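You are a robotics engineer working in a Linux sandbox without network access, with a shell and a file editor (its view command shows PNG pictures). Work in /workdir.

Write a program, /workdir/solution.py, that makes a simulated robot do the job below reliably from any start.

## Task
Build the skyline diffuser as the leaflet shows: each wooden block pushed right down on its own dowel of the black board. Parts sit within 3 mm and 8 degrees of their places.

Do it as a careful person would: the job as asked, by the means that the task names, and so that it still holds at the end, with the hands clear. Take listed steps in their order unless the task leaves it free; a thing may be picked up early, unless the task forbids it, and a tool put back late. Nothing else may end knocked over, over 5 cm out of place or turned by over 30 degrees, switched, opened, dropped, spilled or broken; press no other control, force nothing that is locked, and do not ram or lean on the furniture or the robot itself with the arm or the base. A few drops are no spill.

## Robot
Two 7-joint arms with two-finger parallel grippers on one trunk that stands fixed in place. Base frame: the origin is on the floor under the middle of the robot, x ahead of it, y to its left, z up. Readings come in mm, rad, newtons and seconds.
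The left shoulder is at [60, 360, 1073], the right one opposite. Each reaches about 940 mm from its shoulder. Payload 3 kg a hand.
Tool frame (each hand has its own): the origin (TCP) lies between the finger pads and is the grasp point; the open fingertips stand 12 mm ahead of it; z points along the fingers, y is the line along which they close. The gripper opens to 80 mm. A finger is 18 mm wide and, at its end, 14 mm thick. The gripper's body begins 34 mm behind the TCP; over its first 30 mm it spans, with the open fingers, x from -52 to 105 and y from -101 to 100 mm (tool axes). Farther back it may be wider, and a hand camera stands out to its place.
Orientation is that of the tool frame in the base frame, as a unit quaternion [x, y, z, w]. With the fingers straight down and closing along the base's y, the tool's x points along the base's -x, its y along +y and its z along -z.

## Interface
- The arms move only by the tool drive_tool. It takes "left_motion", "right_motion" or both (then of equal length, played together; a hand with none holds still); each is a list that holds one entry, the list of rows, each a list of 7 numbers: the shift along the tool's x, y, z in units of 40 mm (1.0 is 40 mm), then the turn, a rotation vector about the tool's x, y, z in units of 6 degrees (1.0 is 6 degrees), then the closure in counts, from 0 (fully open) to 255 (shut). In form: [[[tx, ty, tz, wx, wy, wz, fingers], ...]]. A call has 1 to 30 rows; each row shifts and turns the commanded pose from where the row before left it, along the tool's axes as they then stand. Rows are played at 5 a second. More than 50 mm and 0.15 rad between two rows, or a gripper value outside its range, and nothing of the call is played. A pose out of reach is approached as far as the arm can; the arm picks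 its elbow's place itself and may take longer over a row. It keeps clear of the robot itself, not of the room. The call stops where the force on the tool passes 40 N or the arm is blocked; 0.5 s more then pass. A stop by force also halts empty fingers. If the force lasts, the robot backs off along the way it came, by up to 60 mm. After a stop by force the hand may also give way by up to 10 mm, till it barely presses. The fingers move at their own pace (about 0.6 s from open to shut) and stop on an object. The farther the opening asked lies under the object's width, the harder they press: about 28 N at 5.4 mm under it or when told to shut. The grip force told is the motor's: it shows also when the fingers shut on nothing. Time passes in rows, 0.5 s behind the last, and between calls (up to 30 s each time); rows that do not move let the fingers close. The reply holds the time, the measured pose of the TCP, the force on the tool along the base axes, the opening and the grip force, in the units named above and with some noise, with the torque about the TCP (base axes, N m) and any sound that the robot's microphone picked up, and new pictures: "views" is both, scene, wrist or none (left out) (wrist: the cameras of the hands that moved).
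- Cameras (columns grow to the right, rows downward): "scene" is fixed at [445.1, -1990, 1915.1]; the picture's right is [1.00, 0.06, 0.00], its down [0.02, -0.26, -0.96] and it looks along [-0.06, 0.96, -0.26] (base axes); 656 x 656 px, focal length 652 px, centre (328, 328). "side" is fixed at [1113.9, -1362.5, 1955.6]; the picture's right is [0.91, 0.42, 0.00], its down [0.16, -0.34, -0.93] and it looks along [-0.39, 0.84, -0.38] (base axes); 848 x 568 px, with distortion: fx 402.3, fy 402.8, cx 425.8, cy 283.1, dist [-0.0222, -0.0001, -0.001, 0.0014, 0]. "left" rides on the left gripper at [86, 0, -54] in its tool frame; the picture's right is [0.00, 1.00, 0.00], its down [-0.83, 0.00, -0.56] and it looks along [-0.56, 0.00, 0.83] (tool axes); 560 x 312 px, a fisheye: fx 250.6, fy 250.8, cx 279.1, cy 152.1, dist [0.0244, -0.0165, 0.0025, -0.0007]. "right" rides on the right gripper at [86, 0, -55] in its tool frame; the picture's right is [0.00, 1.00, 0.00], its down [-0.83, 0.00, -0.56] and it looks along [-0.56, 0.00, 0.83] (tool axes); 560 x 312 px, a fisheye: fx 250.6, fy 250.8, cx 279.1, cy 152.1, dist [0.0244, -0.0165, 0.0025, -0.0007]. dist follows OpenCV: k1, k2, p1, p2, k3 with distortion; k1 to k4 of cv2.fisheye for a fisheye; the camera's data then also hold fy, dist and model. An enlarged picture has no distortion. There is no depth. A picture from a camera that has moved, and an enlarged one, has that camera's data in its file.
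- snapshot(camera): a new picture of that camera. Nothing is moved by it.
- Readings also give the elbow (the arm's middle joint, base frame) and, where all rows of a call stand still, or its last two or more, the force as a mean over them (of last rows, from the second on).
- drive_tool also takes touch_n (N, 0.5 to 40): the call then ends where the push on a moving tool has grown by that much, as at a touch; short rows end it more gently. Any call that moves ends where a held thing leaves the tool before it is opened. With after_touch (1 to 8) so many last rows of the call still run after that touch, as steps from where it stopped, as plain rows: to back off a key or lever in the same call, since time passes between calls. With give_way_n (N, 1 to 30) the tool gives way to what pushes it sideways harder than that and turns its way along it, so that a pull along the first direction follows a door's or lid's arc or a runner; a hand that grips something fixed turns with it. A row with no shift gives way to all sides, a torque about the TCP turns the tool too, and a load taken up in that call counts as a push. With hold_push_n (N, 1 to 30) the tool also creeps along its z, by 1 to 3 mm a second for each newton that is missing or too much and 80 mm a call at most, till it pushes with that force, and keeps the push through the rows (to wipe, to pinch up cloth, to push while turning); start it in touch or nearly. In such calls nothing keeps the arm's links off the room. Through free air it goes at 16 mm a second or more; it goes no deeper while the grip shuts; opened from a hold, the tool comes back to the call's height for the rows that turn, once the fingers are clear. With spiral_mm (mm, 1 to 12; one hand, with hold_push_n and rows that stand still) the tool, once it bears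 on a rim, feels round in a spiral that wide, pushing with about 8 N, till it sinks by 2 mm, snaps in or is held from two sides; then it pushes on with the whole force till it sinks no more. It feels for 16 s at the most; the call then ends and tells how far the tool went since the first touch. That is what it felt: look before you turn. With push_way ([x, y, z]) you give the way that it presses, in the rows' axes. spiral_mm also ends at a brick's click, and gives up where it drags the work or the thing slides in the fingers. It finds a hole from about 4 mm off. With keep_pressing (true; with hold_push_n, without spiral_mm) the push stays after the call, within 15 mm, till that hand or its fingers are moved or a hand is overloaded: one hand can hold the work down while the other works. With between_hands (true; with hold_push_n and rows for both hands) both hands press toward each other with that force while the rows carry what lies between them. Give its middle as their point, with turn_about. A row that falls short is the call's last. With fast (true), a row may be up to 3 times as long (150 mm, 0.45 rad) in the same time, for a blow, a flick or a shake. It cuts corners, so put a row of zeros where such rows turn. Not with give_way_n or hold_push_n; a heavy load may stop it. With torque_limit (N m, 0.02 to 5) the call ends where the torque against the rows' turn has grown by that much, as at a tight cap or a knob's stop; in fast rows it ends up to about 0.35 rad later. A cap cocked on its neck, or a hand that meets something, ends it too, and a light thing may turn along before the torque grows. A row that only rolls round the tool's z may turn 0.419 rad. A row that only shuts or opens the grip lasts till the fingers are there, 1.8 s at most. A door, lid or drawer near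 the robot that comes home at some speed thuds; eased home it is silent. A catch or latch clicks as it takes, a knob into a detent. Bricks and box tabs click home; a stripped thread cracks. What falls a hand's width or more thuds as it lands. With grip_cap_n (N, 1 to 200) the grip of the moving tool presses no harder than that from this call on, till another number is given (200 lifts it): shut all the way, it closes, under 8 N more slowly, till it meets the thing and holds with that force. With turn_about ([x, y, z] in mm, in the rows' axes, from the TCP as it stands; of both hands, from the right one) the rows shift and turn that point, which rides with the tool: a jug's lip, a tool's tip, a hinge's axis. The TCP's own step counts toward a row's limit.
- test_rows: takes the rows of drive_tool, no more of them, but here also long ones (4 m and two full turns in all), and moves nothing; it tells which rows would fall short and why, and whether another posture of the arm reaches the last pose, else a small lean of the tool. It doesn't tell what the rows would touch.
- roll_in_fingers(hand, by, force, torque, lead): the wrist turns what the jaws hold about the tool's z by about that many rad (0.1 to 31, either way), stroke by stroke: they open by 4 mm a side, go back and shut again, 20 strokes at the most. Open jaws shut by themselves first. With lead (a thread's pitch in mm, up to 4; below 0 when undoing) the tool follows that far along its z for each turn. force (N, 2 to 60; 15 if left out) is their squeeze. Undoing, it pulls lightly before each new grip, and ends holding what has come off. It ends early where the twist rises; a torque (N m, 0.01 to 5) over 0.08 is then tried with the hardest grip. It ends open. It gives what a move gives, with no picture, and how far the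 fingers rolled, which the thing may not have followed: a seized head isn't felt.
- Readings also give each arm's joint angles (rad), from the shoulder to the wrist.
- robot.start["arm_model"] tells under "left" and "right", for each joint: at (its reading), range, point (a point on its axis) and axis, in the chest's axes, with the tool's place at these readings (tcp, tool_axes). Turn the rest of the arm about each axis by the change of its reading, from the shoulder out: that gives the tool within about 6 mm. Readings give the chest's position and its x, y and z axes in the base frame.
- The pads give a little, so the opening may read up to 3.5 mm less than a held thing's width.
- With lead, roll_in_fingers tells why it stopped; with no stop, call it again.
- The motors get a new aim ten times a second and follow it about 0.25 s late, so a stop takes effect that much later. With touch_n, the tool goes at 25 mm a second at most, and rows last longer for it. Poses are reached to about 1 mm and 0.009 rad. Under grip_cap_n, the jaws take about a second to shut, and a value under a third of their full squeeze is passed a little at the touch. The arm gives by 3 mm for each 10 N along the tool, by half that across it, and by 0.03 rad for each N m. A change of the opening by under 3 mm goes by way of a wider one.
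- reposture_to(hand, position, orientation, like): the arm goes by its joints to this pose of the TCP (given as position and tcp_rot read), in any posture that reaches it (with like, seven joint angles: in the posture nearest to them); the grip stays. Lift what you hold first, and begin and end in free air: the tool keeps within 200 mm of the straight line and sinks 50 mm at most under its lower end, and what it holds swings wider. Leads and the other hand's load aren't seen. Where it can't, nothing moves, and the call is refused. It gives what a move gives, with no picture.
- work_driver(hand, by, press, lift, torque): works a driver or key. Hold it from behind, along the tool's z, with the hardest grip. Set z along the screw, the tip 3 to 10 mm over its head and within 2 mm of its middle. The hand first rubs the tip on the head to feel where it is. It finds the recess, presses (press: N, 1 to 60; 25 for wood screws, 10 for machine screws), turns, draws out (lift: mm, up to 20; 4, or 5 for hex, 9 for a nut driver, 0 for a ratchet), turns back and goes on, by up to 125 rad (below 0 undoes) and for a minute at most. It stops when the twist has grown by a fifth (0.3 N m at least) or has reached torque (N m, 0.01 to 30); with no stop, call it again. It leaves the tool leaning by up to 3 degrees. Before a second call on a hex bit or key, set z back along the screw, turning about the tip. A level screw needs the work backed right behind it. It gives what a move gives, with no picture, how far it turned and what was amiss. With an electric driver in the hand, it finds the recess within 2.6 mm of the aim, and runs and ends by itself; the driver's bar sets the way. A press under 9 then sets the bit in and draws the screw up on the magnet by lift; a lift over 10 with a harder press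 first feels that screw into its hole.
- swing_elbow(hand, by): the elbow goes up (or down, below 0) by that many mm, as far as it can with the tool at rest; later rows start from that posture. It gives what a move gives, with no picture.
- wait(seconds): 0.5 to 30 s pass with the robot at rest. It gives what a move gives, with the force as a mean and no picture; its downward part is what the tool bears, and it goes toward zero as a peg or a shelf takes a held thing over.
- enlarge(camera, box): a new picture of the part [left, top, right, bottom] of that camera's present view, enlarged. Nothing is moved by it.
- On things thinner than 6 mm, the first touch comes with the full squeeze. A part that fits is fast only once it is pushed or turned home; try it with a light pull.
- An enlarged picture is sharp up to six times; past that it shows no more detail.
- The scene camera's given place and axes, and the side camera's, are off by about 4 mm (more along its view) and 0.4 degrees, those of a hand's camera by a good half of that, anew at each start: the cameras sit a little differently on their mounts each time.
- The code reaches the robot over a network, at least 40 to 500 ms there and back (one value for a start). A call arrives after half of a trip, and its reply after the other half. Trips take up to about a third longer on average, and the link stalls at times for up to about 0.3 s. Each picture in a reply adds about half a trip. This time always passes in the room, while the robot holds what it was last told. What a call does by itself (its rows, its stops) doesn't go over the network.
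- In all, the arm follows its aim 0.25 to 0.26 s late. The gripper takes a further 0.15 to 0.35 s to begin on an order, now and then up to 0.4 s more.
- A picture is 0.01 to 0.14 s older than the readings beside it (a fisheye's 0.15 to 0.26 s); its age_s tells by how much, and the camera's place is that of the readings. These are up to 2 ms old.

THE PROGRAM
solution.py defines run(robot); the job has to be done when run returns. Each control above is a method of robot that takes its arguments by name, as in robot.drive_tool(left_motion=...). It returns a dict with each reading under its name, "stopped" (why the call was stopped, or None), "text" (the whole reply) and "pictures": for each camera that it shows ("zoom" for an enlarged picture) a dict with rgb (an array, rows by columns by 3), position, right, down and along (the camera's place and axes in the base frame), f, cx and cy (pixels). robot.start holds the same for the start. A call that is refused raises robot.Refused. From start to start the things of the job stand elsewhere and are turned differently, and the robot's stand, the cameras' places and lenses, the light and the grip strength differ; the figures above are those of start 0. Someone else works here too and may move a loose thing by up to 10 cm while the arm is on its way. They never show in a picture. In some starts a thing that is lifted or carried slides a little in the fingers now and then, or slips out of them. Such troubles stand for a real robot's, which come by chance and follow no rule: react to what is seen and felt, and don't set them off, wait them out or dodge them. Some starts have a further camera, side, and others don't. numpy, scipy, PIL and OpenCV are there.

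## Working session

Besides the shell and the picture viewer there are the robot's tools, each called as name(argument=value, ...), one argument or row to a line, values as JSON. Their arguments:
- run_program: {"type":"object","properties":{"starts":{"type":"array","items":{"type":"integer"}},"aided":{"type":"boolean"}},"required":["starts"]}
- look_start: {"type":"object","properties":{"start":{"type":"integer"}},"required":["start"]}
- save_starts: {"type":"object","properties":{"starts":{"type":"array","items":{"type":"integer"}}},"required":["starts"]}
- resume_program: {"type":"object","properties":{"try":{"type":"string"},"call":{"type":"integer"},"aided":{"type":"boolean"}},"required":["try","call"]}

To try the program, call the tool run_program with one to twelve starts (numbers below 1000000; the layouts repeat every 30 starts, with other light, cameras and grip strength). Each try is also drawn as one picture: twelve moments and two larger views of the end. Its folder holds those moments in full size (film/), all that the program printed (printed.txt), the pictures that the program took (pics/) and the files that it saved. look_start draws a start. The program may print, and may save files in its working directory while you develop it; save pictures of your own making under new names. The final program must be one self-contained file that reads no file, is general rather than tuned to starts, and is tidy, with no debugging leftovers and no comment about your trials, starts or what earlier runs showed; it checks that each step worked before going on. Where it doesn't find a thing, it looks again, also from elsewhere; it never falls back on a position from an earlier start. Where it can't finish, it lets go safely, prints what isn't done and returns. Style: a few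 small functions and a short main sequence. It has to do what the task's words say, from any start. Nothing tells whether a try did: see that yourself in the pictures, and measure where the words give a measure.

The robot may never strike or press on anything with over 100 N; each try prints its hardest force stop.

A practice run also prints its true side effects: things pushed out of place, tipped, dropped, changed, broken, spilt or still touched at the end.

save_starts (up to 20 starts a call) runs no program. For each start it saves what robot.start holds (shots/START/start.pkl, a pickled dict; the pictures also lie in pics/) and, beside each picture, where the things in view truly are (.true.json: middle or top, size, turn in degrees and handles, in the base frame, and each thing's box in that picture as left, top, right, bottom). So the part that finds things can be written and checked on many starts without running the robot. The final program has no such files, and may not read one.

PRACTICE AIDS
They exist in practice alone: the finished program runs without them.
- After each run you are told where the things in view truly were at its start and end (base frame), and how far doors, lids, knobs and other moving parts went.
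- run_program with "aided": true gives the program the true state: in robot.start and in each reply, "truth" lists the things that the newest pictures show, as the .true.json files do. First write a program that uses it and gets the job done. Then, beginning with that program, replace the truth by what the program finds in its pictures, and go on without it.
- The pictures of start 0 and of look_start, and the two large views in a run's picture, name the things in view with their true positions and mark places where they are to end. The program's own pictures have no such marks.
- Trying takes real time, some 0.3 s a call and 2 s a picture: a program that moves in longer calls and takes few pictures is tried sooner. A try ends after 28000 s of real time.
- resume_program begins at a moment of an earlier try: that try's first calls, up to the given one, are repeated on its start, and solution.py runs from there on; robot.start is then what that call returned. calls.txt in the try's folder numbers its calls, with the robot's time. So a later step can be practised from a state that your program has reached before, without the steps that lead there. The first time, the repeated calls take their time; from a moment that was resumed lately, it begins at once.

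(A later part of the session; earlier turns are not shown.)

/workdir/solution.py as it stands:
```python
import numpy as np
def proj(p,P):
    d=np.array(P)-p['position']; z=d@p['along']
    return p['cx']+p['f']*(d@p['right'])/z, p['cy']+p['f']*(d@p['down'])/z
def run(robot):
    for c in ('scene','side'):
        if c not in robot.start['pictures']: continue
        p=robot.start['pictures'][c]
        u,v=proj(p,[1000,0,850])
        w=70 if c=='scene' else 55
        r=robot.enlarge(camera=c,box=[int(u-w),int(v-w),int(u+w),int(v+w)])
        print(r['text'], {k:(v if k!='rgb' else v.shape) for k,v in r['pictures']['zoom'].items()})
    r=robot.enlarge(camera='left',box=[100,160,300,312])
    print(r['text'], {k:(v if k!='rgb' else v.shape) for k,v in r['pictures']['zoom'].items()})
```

View /workdir/tmp/m0.png

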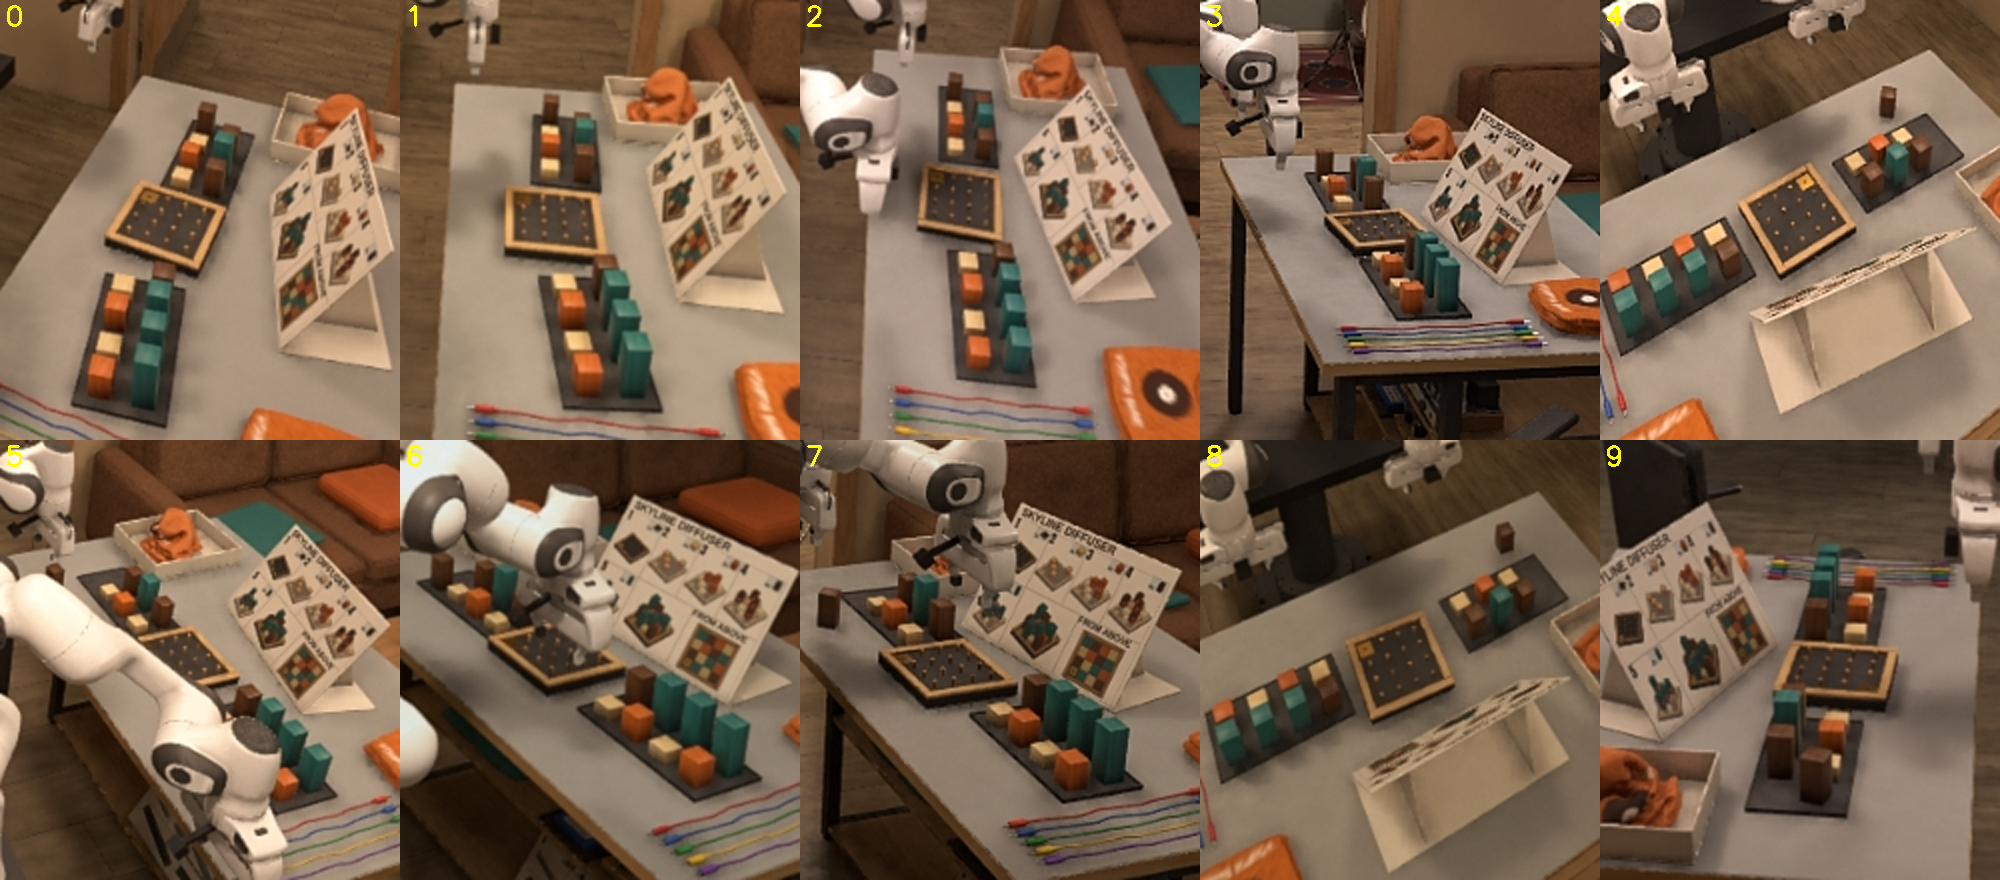

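run_program(
  starts=[0,1,8],
)

```text
start 0: the program ran to its end; ended at 2 s after 3 calls; force stops 0; side effects: none; picture: runs/004_start0/film.png
truly, at the start (base frame, mm): dowel board middle [787.0, -28.0, 760.0], turned -93.0 degrees; cream block middle [773.0, 137.0, 760.0], turned -90.0 degrees; cream block middle [762.0, -231.0, 760.0], turned -80.0 degrees; cream block middle [773.0, 281.0, 760.0], turned -90.0 degrees; cream block middle [786.0, -373.0, 760.0], turned -80.0 degrees; orange block middle [774.0, -302.0, 772.0], turned -80.0 degrees; orange block middle [773.0, 209.0, 772.0], turned -90.0 degrees; orange block middle [798.0, -444.0, 772.0], turned -80.0 degrees; brown block middle [773.0, 353.0, 785.0], turned -90.0 degrees; brown block middle [847.0, 137.0, 785.0], turned -90.0 degrees; brown block middle [834.0, -219.0, 785.0], turned -80.0 degrees; brown block middle [847.0, 281.0, 785.0], turned -90.0 degrees; teal block middle [859.0, -360.0, 797.0], turned -80.0 degrees; teal block middle [847.0, -289.0, 797.0], turned -80.0 degrees; teal block middle [847.0, 209.0, 797.0], turned -90.0 degrees; teal block middle [871.0, -431.0, 797.0], turned -80.0 degrees
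truly, at the end (base frame, mm): dowel board middle [787.0, -28.0, 760.0], turned -93.0 degrees; cream block middle [773.0, 137.0, 760.0], turned -90.0 degrees; cream block middle [762.0, -231.0, 760.0], turned -80.0 degrees; cream block middle [773.0, 281.0, 760.0], turned -90.0 degrees; cream block middle [786.0, -373.0, 760.0], turned -80.0 degrees; orange block middle [774.0, -302.0, 772.0], turned -80.0 degrees; orange block middle [773.0, 209.0, 772.0], turned -90.0 degrees; orange block middle [798.0, -444.0, 772.0], turned -80.0 degrees; brown block middle [773.0, 353.0, 785.0], turned -90.0 degrees; brown block middle [847.0, 137.0, 785.0], turned -90.0 degrees; brown block middle [834.0, -219.0, 785.0], turned -80.0 degrees; brown block middle [847.0, 281.0, 785.0], turned -90.0 degrees; teal block middle [859.0, -360.0, 797.0], turned -80.0 degrees; teal block middle [847.0, -289.0, 797.0], turned -80.0 degrees; teal block middle [847.0, 209.0, 797.0], turned -90.0 degrees; teal block middle [871.0, -431.0, 797.0], turned -80.0 degrees
4.69 times; it has an f, cx and cy of its own {'position': array([  445.1, -1990. ,  1915.1]), 'right': array([0.9983, 0.0586, 0.    ]), 'down': array([ 0.0154, -0.2627, -0.9648]), 'along': array([-0.0566,  0.9631, -0.2631]), 'f': 3054.5, 'cx': -613.8, 'cy': -393.6, 'age_s': 0.082, 'rgb': (656, 656, 3)}
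5.12 times; it has an f, cx and cy of its own {'position': array([ 1113.9, -1362.5,  1955.6]), 'right': array([0.9078, 0.4195, 0.    ]), 'down': array([ 0.1581, -0.3422, -0.9262]), 'along': array([-0.3885,  0.8408, -0.3769]), 'f': 2061.4, 'cx': -180.1, 'cy': -409.9, 'age_s': 0.064, 'rgb': (572, 848, 3)}
1.97 times; it has an f, cx and cy of its own {'position': array([ 436.9,  244. , 1071.5]), 'right': array([ 6.e-04,  1.e+00, -8.e-04]), 'down': array([ 0.8264, -0.    ,  0.5631]), 'along': array([ 0.5631, -0.001 , -0.8264]), 'f': 492.9, 'cx': 512.3, 'cy': 43.5, 'age_s': 0.165, 'rgb': (560, 560, 3)}

start 1: the program ran to its end; ended at 1 s after 3 calls; force stops 0; side effects: none; picture: runs/004_start1/film.png
truly, at the start (base frame, mm): dowel board middle [762.0, 8.0, 760.0], turned -92.0 degrees; cream block middle [769.0, 200.0, 760.0], turned -94.0 degrees; cream block middle [769.0, -181.0, 760.0], turned -85.0 degrees; cream block middle [779.0, 343.0, 760.0], turned -94.0 degrees; cream block middle [780.0, -324.0, 760.0], turned -85.0 degrees; orange block middle [774.0, -253.0, 772.0], turned -85.0 degrees; orange block middle [774.0, 272.0, 772.0], turned -94.0 degrees; orange block middle [786.0, -396.0, 772.0], turned -85.0 degrees; brown block middle [785.0, 415.0, 785.0], turned -94.0 degrees; brown block middle [843.0, 194.0, 785.0], turned -94.0 degrees; brown block middle [842.0, -175.0, 785.0], turned -85.0 degrees; brown block middle [853.0, 338.0, 785.0], turned -94.0 degrees; teal block middle [854.0, -318.0, 797.0], turned -85.0 degrees; teal block middle [848.0, -247.0, 797.0], turned -85.0 degrees; teal block middle [848.0, 266.0, 797.0], turned -94.0 degrees; teal block middle [860.0, -390.0, 797.0], turned -85.0 degrees
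truly, at the end (base frame, mm): dowel board middle [762.0, 8.0, 760.0], turned -92.0 degrees; cream block middle [769.0, 200.0, 760.0], turned -94.0 degrees; cream block middle [769.0, -181.0, 760.0], turned -85.0 degrees; cream block middle [779.0, 343.0, 760.0], turned -94.0 degrees; cream block middle [780.0, -324.0, 760.0], turned -85.0 degrees; orange block middle [774.0, -253.0, 772.0], turned -85.0 degrees; orange block middle [774.0, 272.0, 772.0], turned -94.0 degrees; orange block middle [786.0, -396.0, 772.0], turned -85.0 degrees; brown block middle [785.0, 415.0, 785.0], turned -94.0 degrees; brown block middle [843.0, 194.0, 785.0], turned -94.0 degrees; brown block middle [842.0, -175.0, 785.0], turned -85.0 degrees; brown block middle [853.0, 338.0, 785.0], turned -94.0 degrees; teal block middle [854.0, -318.0, 797.0], turned -85.0 degrees; teal block middle [848.0, -247.0, 797.0], turned -85.0 degrees; teal block middle [848.0, 266.0, 797.0], turned -94.0 degrees; teal block middle [860.0, -390.0, 797.0], turned -85.0 degrees
4.69 times; it has an f, cx and cy of its own {'position': array([ -193.3, -1447. ,  2233.1]), 'right': array([ 0.9822, -0.1876,  0.    ]), 'down': array([-0.0784, -0.4106, -0.9084]), 'along': array([ 0.1704,  0.8923, -0.4181]), 'f': 2391.0, 'cx': -707.5, 'cy': -328.0, 'age_s': 0.027, 'rgb': (656, 656, 3)}
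5.12 times; it has an f, cx and cy of its own {'position': array([  557.3, -1484.1,  1912. ]), 'right': array([0.9917, 0.1283, 0.    ]), 'down': array([ 0.0444, -0.3435, -0.9381]), 'along': array([-0.1204,  0.9303, -0.3464]), 'f': 2159.0, 'cx': -381.1, 'cy': -358.3, 'age_s': 0.041, 'rgb': (572, 848, 3)}
1.97 times; it has an f, cx and cy of its own {'position': array([ 500.8,  252.2, 1062.9]), 'right': array([-3.e-04,  1.e+00, -1.e-04]), 'down': array([8.267e-01, 4.000e-04, 5.626e-01]), 'along': array([ 5.626e-01,  1.000e-04, -8.267e-01]), 'f': 492.9, 'cx': 512.3, 'cy': 43.5, 'age_s': 0.224, 'rgb': (560, 560, 3)}

start 8: the program ran to its end; ended at 1 s after 3 calls; force stops 0; side effects: none; picture: runs/004_start8/film.png
truly, at the start (base frame, mm): dowel board middle [839.0, 4.0, 760.0], turned -5.0 degrees; cream block middle [773.0, 207.0, 760.0], turned -89.0 degrees; cream block middle [773.0, -167.0, 760.0], turned -90.0 degrees; cream block middle [771.0, 351.0, 760.0], turned -89.0 degrees; cream block middle [773.0, -311.0, 760.0], turned -90.0 degrees; orange block middle [773.0, -239.0, 772.0], turned -90.0 degrees; orange block middle [772.0, 279.0, 772.0], turned -89.0 degrees; orange block middle [773.0, -383.0, 772.0], turned -90.0 degrees; brown block middle [665.0, 408.0, 780.0], turned 173.0 degrees; brown block middle [847.0, 208.0, 785.0], turned -89.0 degrees; brown block middle [847.0, -167.0, 785.0], turned -90.0 degrees; brown block middle [845.0, 352.0, 785.0], turned -89.0 degrees; teal block middle [847.0, -311.0, 797.0], turned -90.0 degrees; teal block middle [847.0, -239.0, 797.0], turned -90.0 degrees; teal block middle [846.0, 280.0, 797.0], turned -89.0 degrees; teal block middle [847.0, -383.0, 797.0], turned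 -90.0 degrees
truly, at the end (base frame, mm): dowel board middle [839.0, 4.0, 760.0], turned -5.0 degrees; cream block middle [773.0, 207.0, 760.0], turned -89.0 degrees; cream block middle [773.0, -167.0, 760.0], turned -90.0 degrees; cream block middle [771.0, 351.0, 760.0], turned -89.0 degrees; cream block middle [773.0, -311.0, 760.0], turned -90.0 degrees; orange block middle [773.0, -239.0, 772.0], turned -90.0 degrees; orange block middle [772.0, 279.0, 772.0], turned -89.0 degrees; orange block middle [773.0, -383.0, 772.0], turned -90.0 degrees; brown block middle [665.0, 408.0, 780.0], turned 173.0 degrees; brown block middle [847.0, 208.0, 785.0], turned -89.0 degrees; brown block middle [847.0, -167.0, 785.0], turned -90.0 degrees; brown block middle [845.0, 352.0, 785.0], turned -89.0 degrees; teal block middle [847.0, -311.0, 797.0], turned -90.0 degrees; teal block middle [847.0, -239.0, 797.0], turned -90.0 degrees; teal block middle [846.0, 280.0, 797.0], turned -89.0 degrees; teal block middle [847.0, -383.0, 797.0], turned -90.0 degrees
4.69 times; it has an f, cx and cy of its own {'position': array([ -116.7, -1700.3,  1996.3]), 'right': array([ 0.9888, -0.1492,  0.    ]), 'down': array([-0.0447, -0.2966, -0.954 ]), 'along': array([ 0.1423,  0.9433, -0.2999]), 'f': 2701.9, 'cx': -759.1, 'cy': -360.8, 'age_s': 0.116, 'rgb': (656, 656, 3)}
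5.05 times; it has an f, cx and cy of its own {'position': array([1642.7, -281.6, 2269.6]), 'right': array([0.4807, 0.8769, 0.    ]), 'down': array([ 0.4899, -0.2686, -0.8294]), 'along': array([-0.7273,  0.3987, -0.5587]), 'f': 1656.8, 'cx': 506.6, 'cy': -673.9, 'age_s': 0.113, 'rgb': (572, 848, 3)}
1.97 times; it has an f, cx and cy of its own {'position': array([ 483.8,  214.4, 1070.3]), 'right': array([-4.e-04,  1.e+00, -9.e-04]), 'down': array([8.268e-01, 8.000e-04, 5.625e-01]), 'along': array([ 5.625e-01, -4.000e-04, -8.268e-01]), 'f': 492.9, 'cx': 512.3, 'cy': 43.5, 'age_s': 0.241, 'rgb': (560, 560, 3)}
```

```bash
cd /workdir; ls -R runs/004_start0 | head -50; cat runs/004_start0/calls.txt
```

```text
runs/004_start0:
calls.txt
film
film.png
pics
printed.txt
solution.py

runs/004_start0/film:
00_0s.png
01_0s.png
02_0s.png
03_0s.png
04_0s.png
05_0s.png
06_2s.png
07_2s.png
08_2s.png
09_2s.png
10_2s.png
11_2s.png

runs/004_start0/pics:
000_left.json
000_left.png
000_right.json
000_right.png
000_scene.json
000_scene.png
000_side.json
000_side.png
001_zoom.json
001_zoom.png
002_zoom.json
002_zoom.png
003_zoom.json
003_zoom.png
1 0.3 s enlarge
2 1.0 s enlarge
3 1.6 s enlarge
```

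View /workdir/runs/004_start1/film.png

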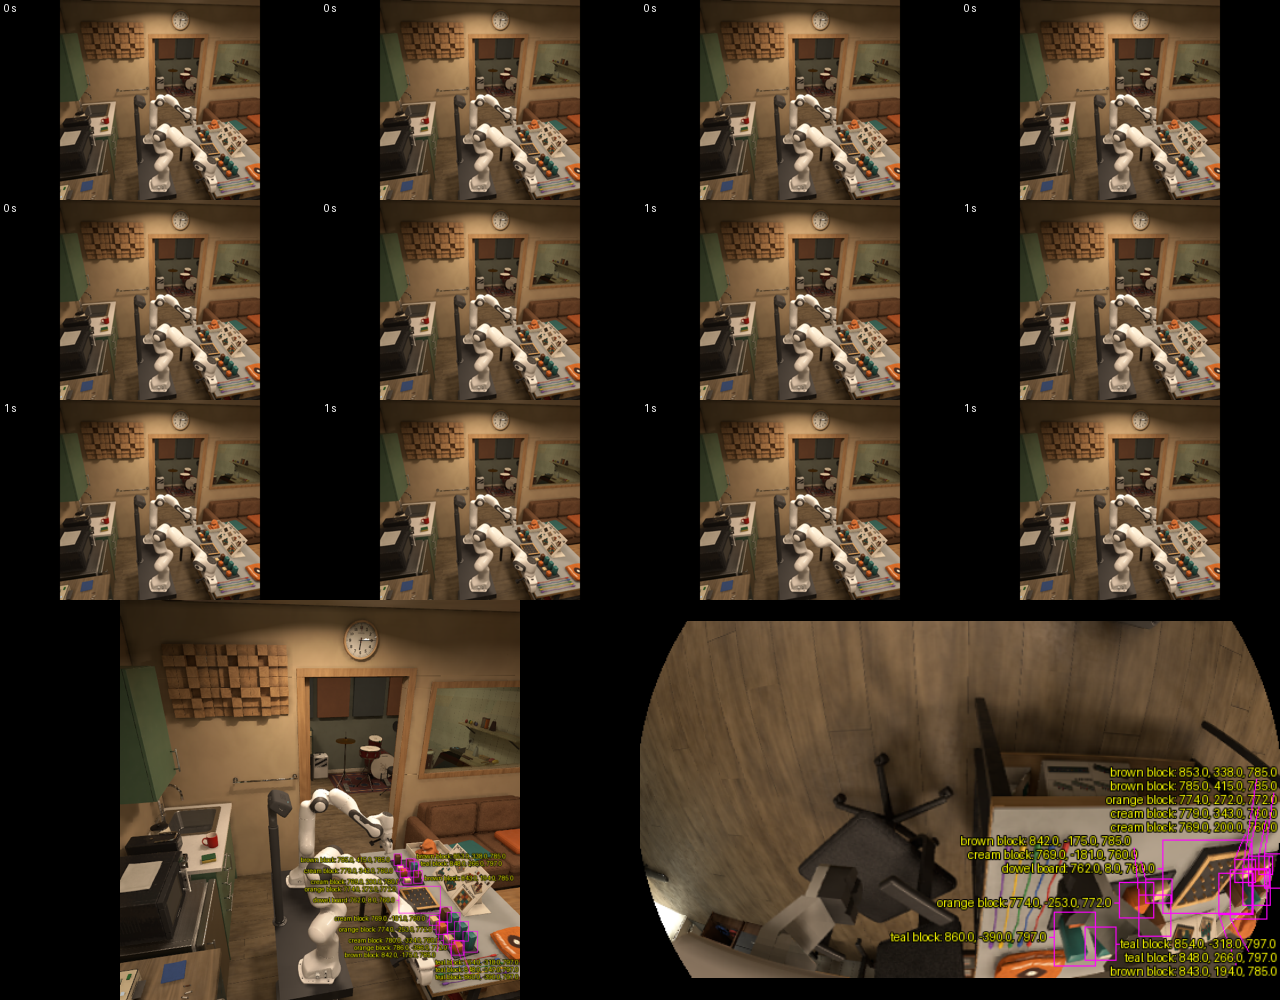

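View /workdir/runs/004_start1/pics/001_zoom.png

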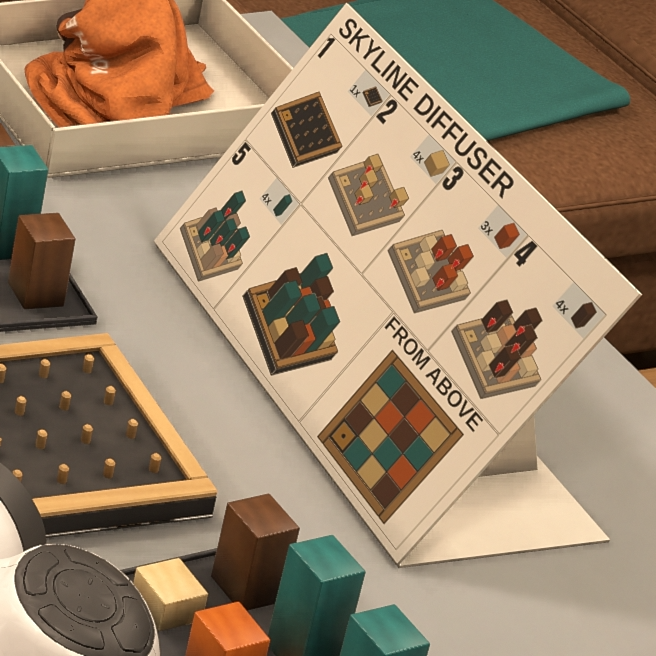

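View /workdir/runs/004_start1/pics/003_zoom.png

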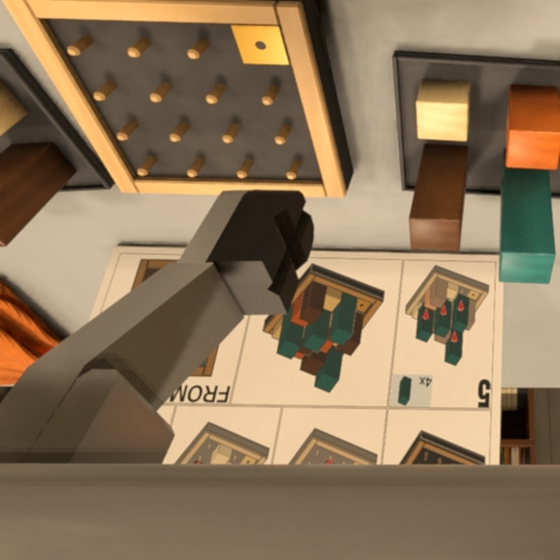

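```bash
cd /workdir; cat > tmp/summ2.py <<'E'
import pickle, json, numpy as np
for s in range(30):
    t=json.load(open(f'shots/{s}/pics/000_scene.true.json'))
    th={}
    for c in ['scene','side','left','right']:
        t=json.load(open(f'shots/{s}/pics/000_{c}.true.json'))
        for x in t['things']: th[(x['name'],tuple(x['centre']))]=x
    odd=[(x['name'],x['centre'],x['yaw'],x['tilt'],x['size']) for x in th.values() if 'block' in x['name'] and (x['tilt'] or abs(x['foot_top_z'][0]-745)>1 or abs(x['yaw']+90)>11)]
    print(s,odd)
E
python3 tmp/summ2.py
cat > tmp/mont.py <<'E'
import pickle, numpy as np, cv2, json
def proj(p,P):
    d=np.array(P)-p['position']; z=d@p['along']
    return p['cx']+p['f']*(d@p['right'])/z, p['cy']+p['f']*(d@p['down'])/z
ims=[]
for s in range(30):
    d=pickle.load(open(f'shots/{s}/start.pkl','rb'))
    p=d['pictures']['scene']
    Y,S=np.meshgrid(np.linspace(330,-270,330),np.linspace(330,-60,215))
    P=np.stack([950+S*np.cos(0.95),Y,740+S*np.sin(0.95)],-1)
    u,v=proj(p,P)
    c=cv2.remap(p['rgb'],u.astype('f4'),v.astype('f4'),cv2.INTER_CUBIC)
    cv2.putText(c,str(s),(5,25),0,0.9,(255,255,0),2)
    ims.append(c)
cv2.imwrite(f'tmp/m0.png',np.vstack([np.hstack(ims[i:i+6]) for i in range(0,30,6)])[:,:,::-1])
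E
python3 tmp/mont.py
```

```text
0 []
1 []
2 []
3 []
4 [('brown block', [669.0, 360.0, 780.0], -44.0, 0, [40.0, 40.0, 80.0])]
5 [('brown block', [637.0, 413.0, 780.0], 8.0, 0, [40.0, 40.0, 80.0])]
6 []
7 [('brown block', [642.0, 313.0, 780.0], 138.0, 0, [40.0, 40.0, 80.0])]
8 [('brown block', [665.0, 408.0, 780.0], 173.0, 0, [40.0, 40.0, 80.0])]
9 [('brown block', [783.0, 398.0, 785.0], 163.0, 0, [40.0, 40.0, 80.0])]
10 [('brown block', [646.0, 347.0, 780.0], 96.0, 0, [40.0, 40.0, 80.0])]
11 []
12 [('cream block', [780.0, -124.0, 760.0], -40.0, 0, [40.0, 40.0, 30.0])]
13 [('brown block', [654.0, 410.0, 780.0], -54.0, 0, [40.0, 40.0, 80.0])]
14 [('brown block', [845.0, 368.0, 785.0], -12.0, 0, [40.0, 40.0, 80.0])]
15 [('brown block', [846.0, 453.0, 785.0], -158.0, 0, [40.0, 40.0, 80.0])]
16 [('brown block', [677.0, 340.0, 780.0], 89.0, 0, [40.0, 40.0, 80.0])]
17 []
18 []
19 []
20 [('brown block', [846.0, 347.0, 785.0], -8.0, 0, [40.0, 40.0, 80.0])]
21 [('cream block', [676.0, 341.0, 755.0], 170.0, 0, [40.0, 40.0, 30.0]), ('brown block', [647.0, 458.0, 780.0], -59.0, 0, [40.0, 40.0, 80.0]), ('brown block', [840.0, 432.0, 785.0], -178.0, 0, [40.0, 40.0, 80.0])]
22 []
23 []
24 []
25 [('brown block', [642.0, 512.0, 780.0], -25.0, 0, [40.0, 40.0, 80.0])]
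26 [('brown block', [648.0, 285.0, 780.0], 144.0, 0, [40.0, 40.0, 80.0])]
27 [('brown block', [670.0, 385.0, 780.0], -156.0, 0, [40.0, 40.0, 80.0])]
28 []
29 [('brown block', [674.0, 304.0, 780.0], 176.0, 0, [40.0, 40.0, 80.0]), ('brown block', [843.0, 356.0, 785.0], -141.0, 0, [40.0, 40.0, 80.0])]
```

View /workdir/tmp/m0.png

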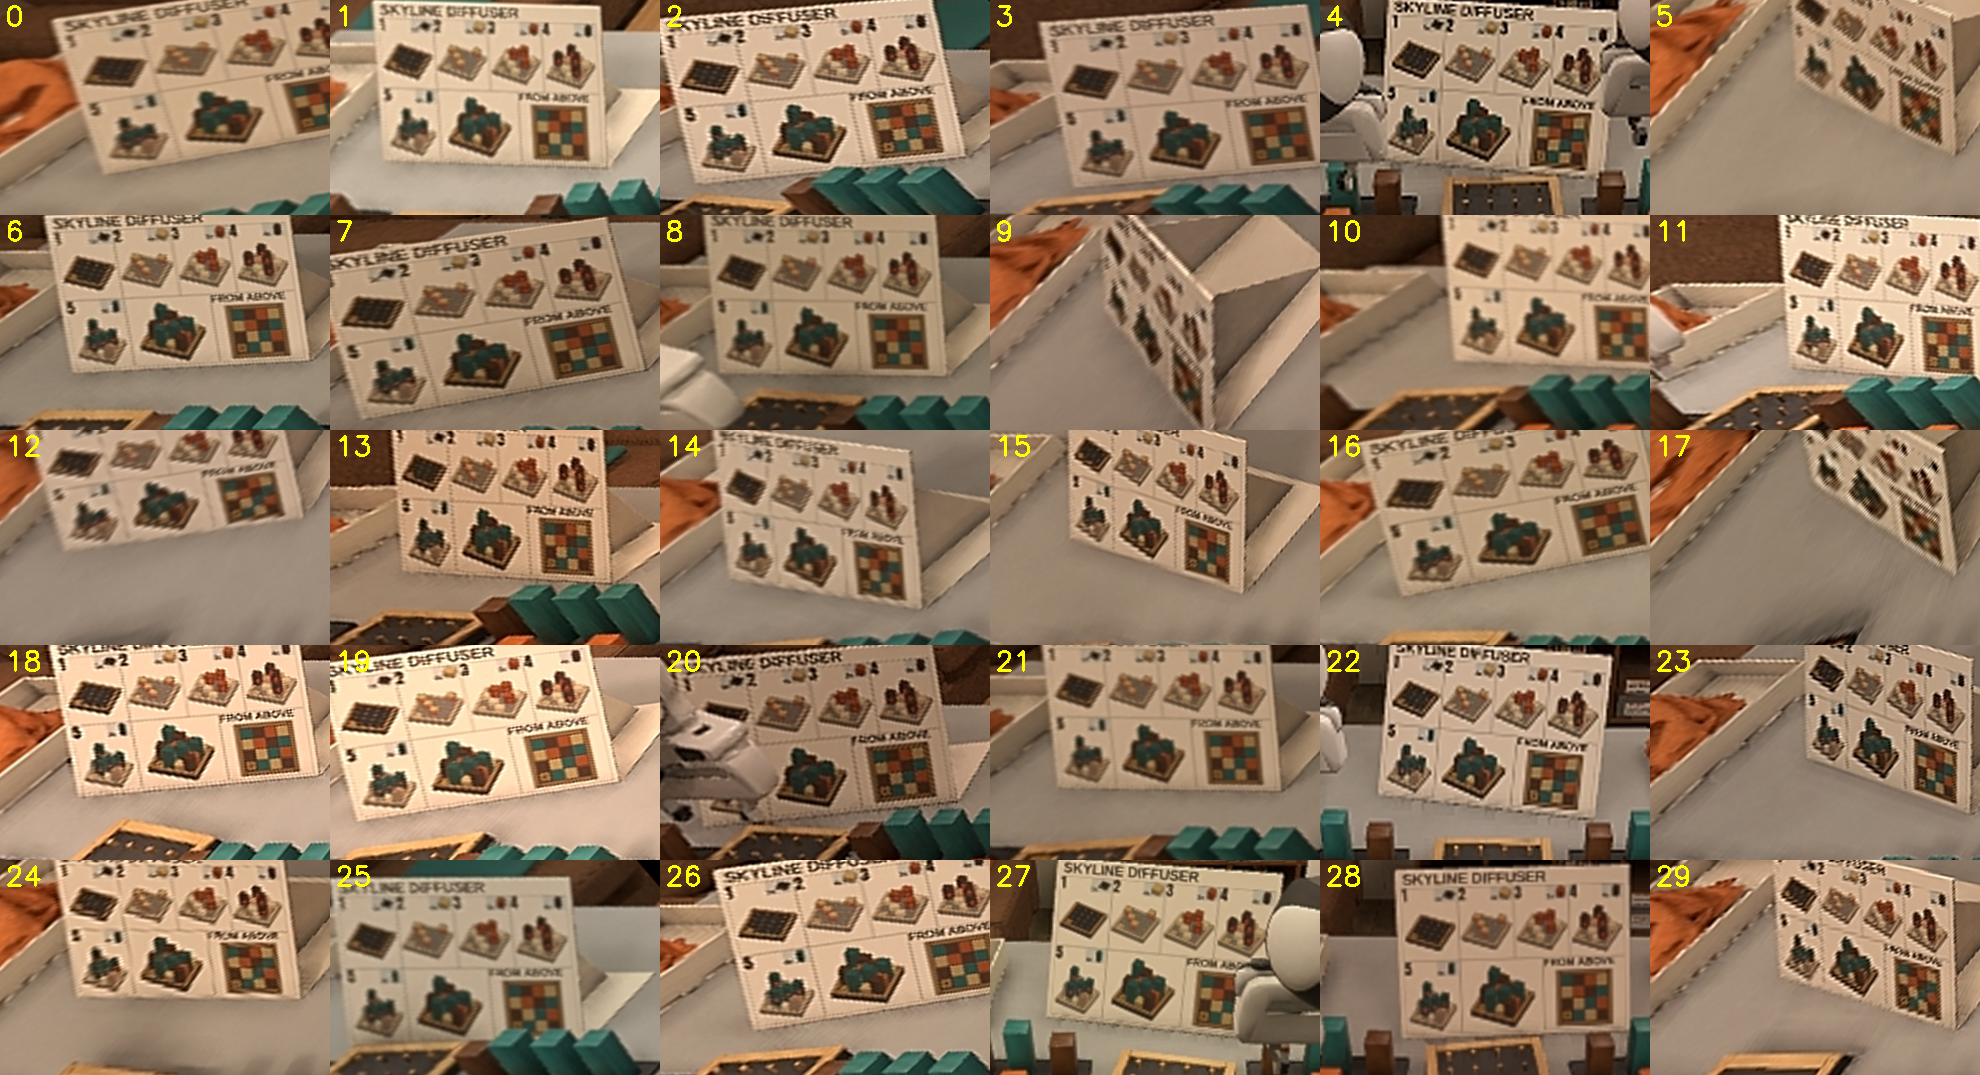

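```bash
cd /workdir; cat > tmp/lib0.py <<'E'
import numpy as np, pickle
from scipy.spatial.transform import Rotation as Rot
DOWN=np.array([[-1.,0,0],[0,1,0],[0,0,-1]])
def rz(a): return Rot.from_euler('z',a,degrees=True).as_matrix()
def ry(a): return Rot.from_euler('y',a,degrees=True).as_matrix()
def ori(yaw,lean=0): return rz(yaw)@ry(-lean)@DOWN
class Bot:
    def __init__(s,robot):
        s.r=robot; s.last=dict(robot.start); s.grip={'left':0,'right':0}; s.n=0
    def pose(s,h): return np.array(s.last[h+'_position'],float), Rot.from_quat(s.last[h+'_tcp_rot']).as_matrix()
    def rows(s,h,way,step=40,turn=0.13):
        p,R=s.pose(h); rows=[]
        for q,Q in way:
            q=np.array(q,float); w=Rot.from_matrix(R.T@Q).as_rotvec()
            n=max(1,int(np.ceil(max(np.linalg.norm(q-p)/step,np.linalg.norm(w)/turn))))
            d=(q-p)/n
            for i in range(n):
                rows.append([*(R.T@d/40),*(np.degrees(w/n)/6),s.grip[h]]); R=R@Rot.from_rotvec(w/n).as_matrix()
            p=q
        return [[float(x) for x in r] for r in rows]
    def drive(s,h,rows,**k):
        for i in range(0,len(rows),30):
            r=s.r.drive_tool(**{h+'_motion':[rows[i:i+30]]},**k); s.last.update(r)
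            if r['stopped']: print('STOP',r['stopped']); break
        return r
    def move(s,h,*way,step=40,**k):
        r=s.drive(h,s.rows(h,way,step),**k); p,R=s.pose(h)
        print('move',h,'t',r['t'],np.round(way[-1][0],1),'err',np.round(p-way[-1][0],2),np.round(np.degrees(Rot.from_matrix(R@way[-1][1].T).as_rotvec()),2),r[h+'_force'],r[h+'_joint angles'])
        return r
    def set(s,h,g,**k):
        s.grip[h]=g; r=s.drive(h,[[0,0,0,0,0,0,g]]*2,**k); print('grip',g,r[h+'_grip_width'],r[h+'_gripper_force'],r[h+'_force']); return r
    def zoom(s,h,box):
        r=s.r.enlarge(camera=h,box=box); return r['pictures']['zoom']
    def zoom_at(s,h,P,w,hh=None):
        p,R=s.pose(h); c=p+R@[86,0,-54]; d=R.T@(np.array(P)-c)
        x,y,z=d[1],d@[-0.8265,0,-0.563],d@[-0.563,0,0.8265]
        th=np.arctan2(np.hypot(x,y),z); k=250.7*th/np.hypot(x,y); u,v=279+k*x,152+k*y; hh=hh or w
        return s.zoom(h,[int(max(0,u-w)),int(max(0,v-hh)),int(min(560,u+w)),int(min(312,v+hh))])
E
cat tmp/lib0.py > solution.py; cat >> solution.py <<'E'
def run(robot):
    b=Bot(robot)
    for P,yaw,lean in [((847,137,790),0,0),((847,137,790),0,20),((847,209,790),0,0),((800,0,790),0,0),((800,0,790),0,20),((850,-20,790),0,30),((850,-20,790),-25,30),((880,0,790),-25,35),((740,-60,790),0,0)]:
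        p,R=b.pose('left'); Q=ori(yaw,lean)
        rows=[[*(R.T@(np.array(P)-p)/40),*(np.degrees(Rot.from_matrix(R.T@Q).as_rotvec())/6),0]]
        r=robot.test_rows(left_motion=[[[float(x) for x in rows[0]]]]); print(P,yaw,lean,r['text'],[k for k in r])
    b.move('left',((700,0,1000),ori(0,25)),views='wrist')
    b.zoom_at('left',(1020,-100,800),45)
    b.zoom_at('left',(1020,20,860),150,110)
    b.move('left',((760,-10,900),ori(0,0)),views='wrist')
    b.zoom_at('left',(787,-28,760),140)
    b.move('left',((760,-10,950),ori(0,-20)),views='wrist')
    b.zoom_at('left',(787,-28,760),130)
    b.move('left',((660,20,800),ori(0,20)),views='wrist')
    b.zoom_at('left',(730,20,770),70)
E
```

```text
(no output)
```

run_program(
  starts=[0],
)

```text
start 0: the program ran to its end; ended at 16 s after 18 calls; force stops 0; side effects: none; picture: runs/005_start0/film.png
truly, at the start (base frame, mm): dowel board middle [787.0, -28.0, 760.0], turned -93.0 degrees; cream block middle [773.0, 137.0, 760.0], turned -90.0 degrees; cream block middle [762.0, -231.0, 760.0], turned -80.0 degrees; cream block middle [773.0, 281.0, 760.0], turned -90.0 degrees; cream block middle [786.0, -373.0, 760.0], turned -80.0 degrees; orange block middle [774.0, -302.0, 772.0], turned -80.0 degrees; orange block middle [773.0, 209.0, 772.0], turned -90.0 degrees; orange block middle [798.0, -444.0, 772.0], turned -80.0 degrees; brown block middle [773.0, 353.0, 785.0], turned -90.0 degrees; brown block middle [847.0, 137.0, 785.0], turned -90.0 degrees; brown block middle [834.0, -219.0, 785.0], turned -80.0 degrees; brown block middle [847.0, 281.0, 785.0], turned -90.0 degrees; teal block middle [859.0, -360.0, 797.0], turned -80.0 degrees; teal block middle [847.0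, -289.0, 797.0], turned -80.0 degrees; teal block middle [847.0, 209.0, 797.0], turned -90.0 degrees; teal block middle [871.0, -431.0, 797.0], turned -80.0 degrees
truly, at the end (base frame, mm): dowel board middle [787.0, -28.0, 760.0], turned -93.0 degrees; cream block middle [773.0, 137.0, 760.0], turned -90.0 degrees; cream block middle [762.0, -231.0, 760.0], turned -80.0 degrees; cream block middle [773.0, 281.0, 760.0], turned -90.0 degrees; cream block middle [786.0, -373.0, 760.0], turned -80.0 degrees; orange block middle [774.0, -302.0, 772.0], turned -80.0 degrees; orange block middle [773.0, 209.0, 772.0], turned -90.0 degrees; orange block middle [798.0, -444.0, 772.0], turned -80.0 degrees; brown block middle [773.0, 353.0, 785.0], turned -90.0 degrees; brown block middle [847.0, 137.0, 785.0], turned -90.0 degrees; brown block middle [834.0, -219.0, 785.0], turned -80.0 degrees; brown block middle [847.0, 281.0, 785.0], turned -90.0 degrees; teal block middle [859.0, -360.0, 797.0], turned -80.0 degrees; teal block middle [847.0, -289.0, 797.0], turned -80.0 degrees; teal block middle [847.0, 209.0, 797.0], turned -90.0 degrees; teal block middle [871.0, -431.0, 797.0], turned -80.0 degrees
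(847, 137, 790) 0 0 left hand would fall short: row 1 (row 1: the arm is stretched; short by 16.0 mm and 0.0 rad; no clear posture reaches the last pose from here; it does with the tool turned by [0.0, -0.524, 0.0] rad about the base axes) ['stopped', 'text', 'left hand would fall short', 'pictures']
(847, 137, 790) 0 20 every row is in reach ['stopped', 'text', 'every row is in reach', 'pictures']
(847, 209, 790) 0 0 every row is in reach ['stopped', 'text', 'every row is in reach', 'pictures']
(800, 0, 790) 0 0 left hand would fall short: row 1 (row 1: the arm is stretched; short by 21.0 mm and 0.0 rad; no clear posture reaches the last pose from here; it does with the tool turned by [0.0, -0.524, 0.0] rad about the base axes) ['stopped', 'text', 'left hand would fall short', 'pictures']
(800, 0, 790) 0 20 every row is in reach ['stopped', 'text', 'every row is in reach', 'pictures']
(850, -20, 790) 0 30 every row is in reach ['stopped', 'text', 'every row is in reach', 'pictures']
(850, -20, 790) -25 30 every row is in reach ['stopped', 'text', 'every row is in reach', 'pictures']
(880, 0, 790) -25 35 left hand would fall short: row 1 (row 1: the arm is stretched; short by 5.0 mm and 0.0 rad; no clear posture reaches the last pose from here) ['stopped', 'text', 'left hand would fall short', 'pictures']
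(740, -60, 790) 0 0 every row is in reach ['stopped', 'text', 'every row is in reach', 'pictures']
move left t 6.4 [ 700    0 1000] err [-1.9 -1.   2.4] [-0.05  0.4   0.22] [-0.5, -0.4, 0.1] [0.421, 0.476, 0.138, 1.702, -0.473, 0.644, 0.869]
move left t 9.7 [760 -10 900] err [ 2.8  1.4 -2. ] [ 0.23 -0.34 -0.46] [-0.8, 0.1, 1.7] [0.372, 1.07, 0.23, 0.855, -0.22, 1.234, 0.55]
move left t 11.8 [760 -10 950] err [  1.1   0.5 -39.8] [ -0.25 -15.87  -0.07] [0.6, -1.0, -0.7] [0.417, 1.26, 0.223, 0.454, -0.176, 1.499, 0.508]
move left t 15.3 [660  20 800] err [-0.7  3.5 -1.7] [ 0.04 -0.15 -0.23] [0.1, 0.1, -1.2] [0.583, 0.73, -0.086, 1.848, -0.424, 0.284, 0.913]
```

```bash
cd /workdir; ls runs/005_start0/pics; cat > tmp/cat.py <<'E'
import sys, cv2, numpy as np
# cat.py out cols scale files...
out,cols,sc=sys.argv[1],int(sys.argv[2]),float(sys.argv[3])
ims=[cv2.imread(f) for f in sys.argv[4:]]
ims=[cv2.resize(i,None,fx=sc,fy=sc,interpolation=cv2.INTER_CUBIC if sc>1 else cv2.INTER_AREA) for i in ims]
H=max(i.shape[0] for i in ims);W=max(i.shape[1] for i in ims)
rows=(len(ims)+cols-1)//cols
o=np.zeros((rows*H,cols*W,3),'u1')
for k,(i,f) in enumerate(zip(ims,sys.argv[4:])):
    y,x=k//cols*H,k%cols*W;o[y:y+i.shape[0],x:x+i.shape[1]]=i
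    cv2.putText(o,f.split('/')[-1][:-4],(x+3,y+14),0,0.45,(0,255,255),1)
cv2.imwrite(out,o)
E
python3 tmp/cat.py tmp/a.png 3 1 runs/005_start0/pics/*zoom.png; python3 tmp/cat.py tmp/b.png 2 1.3 $(ls runs/005_start0/pics/*left.png | tail -4)
```

```text
000_left.json
000_left.png
000_right.json
000_right.png
000_scene.json
000_scene.png
000_side.json
000_side.png
010_left.json
010_left.png
012_zoom.json
012_zoom.png
013_zoom.json
013_zoom.png
014_left.json
014_left.png
015_zoom.json
015_zoom.png
016_left.json
016_left.png
017_zoom.json
017_zoom.png
019_left.json
019_left.png
020_zoom.json
020_zoom.png
```

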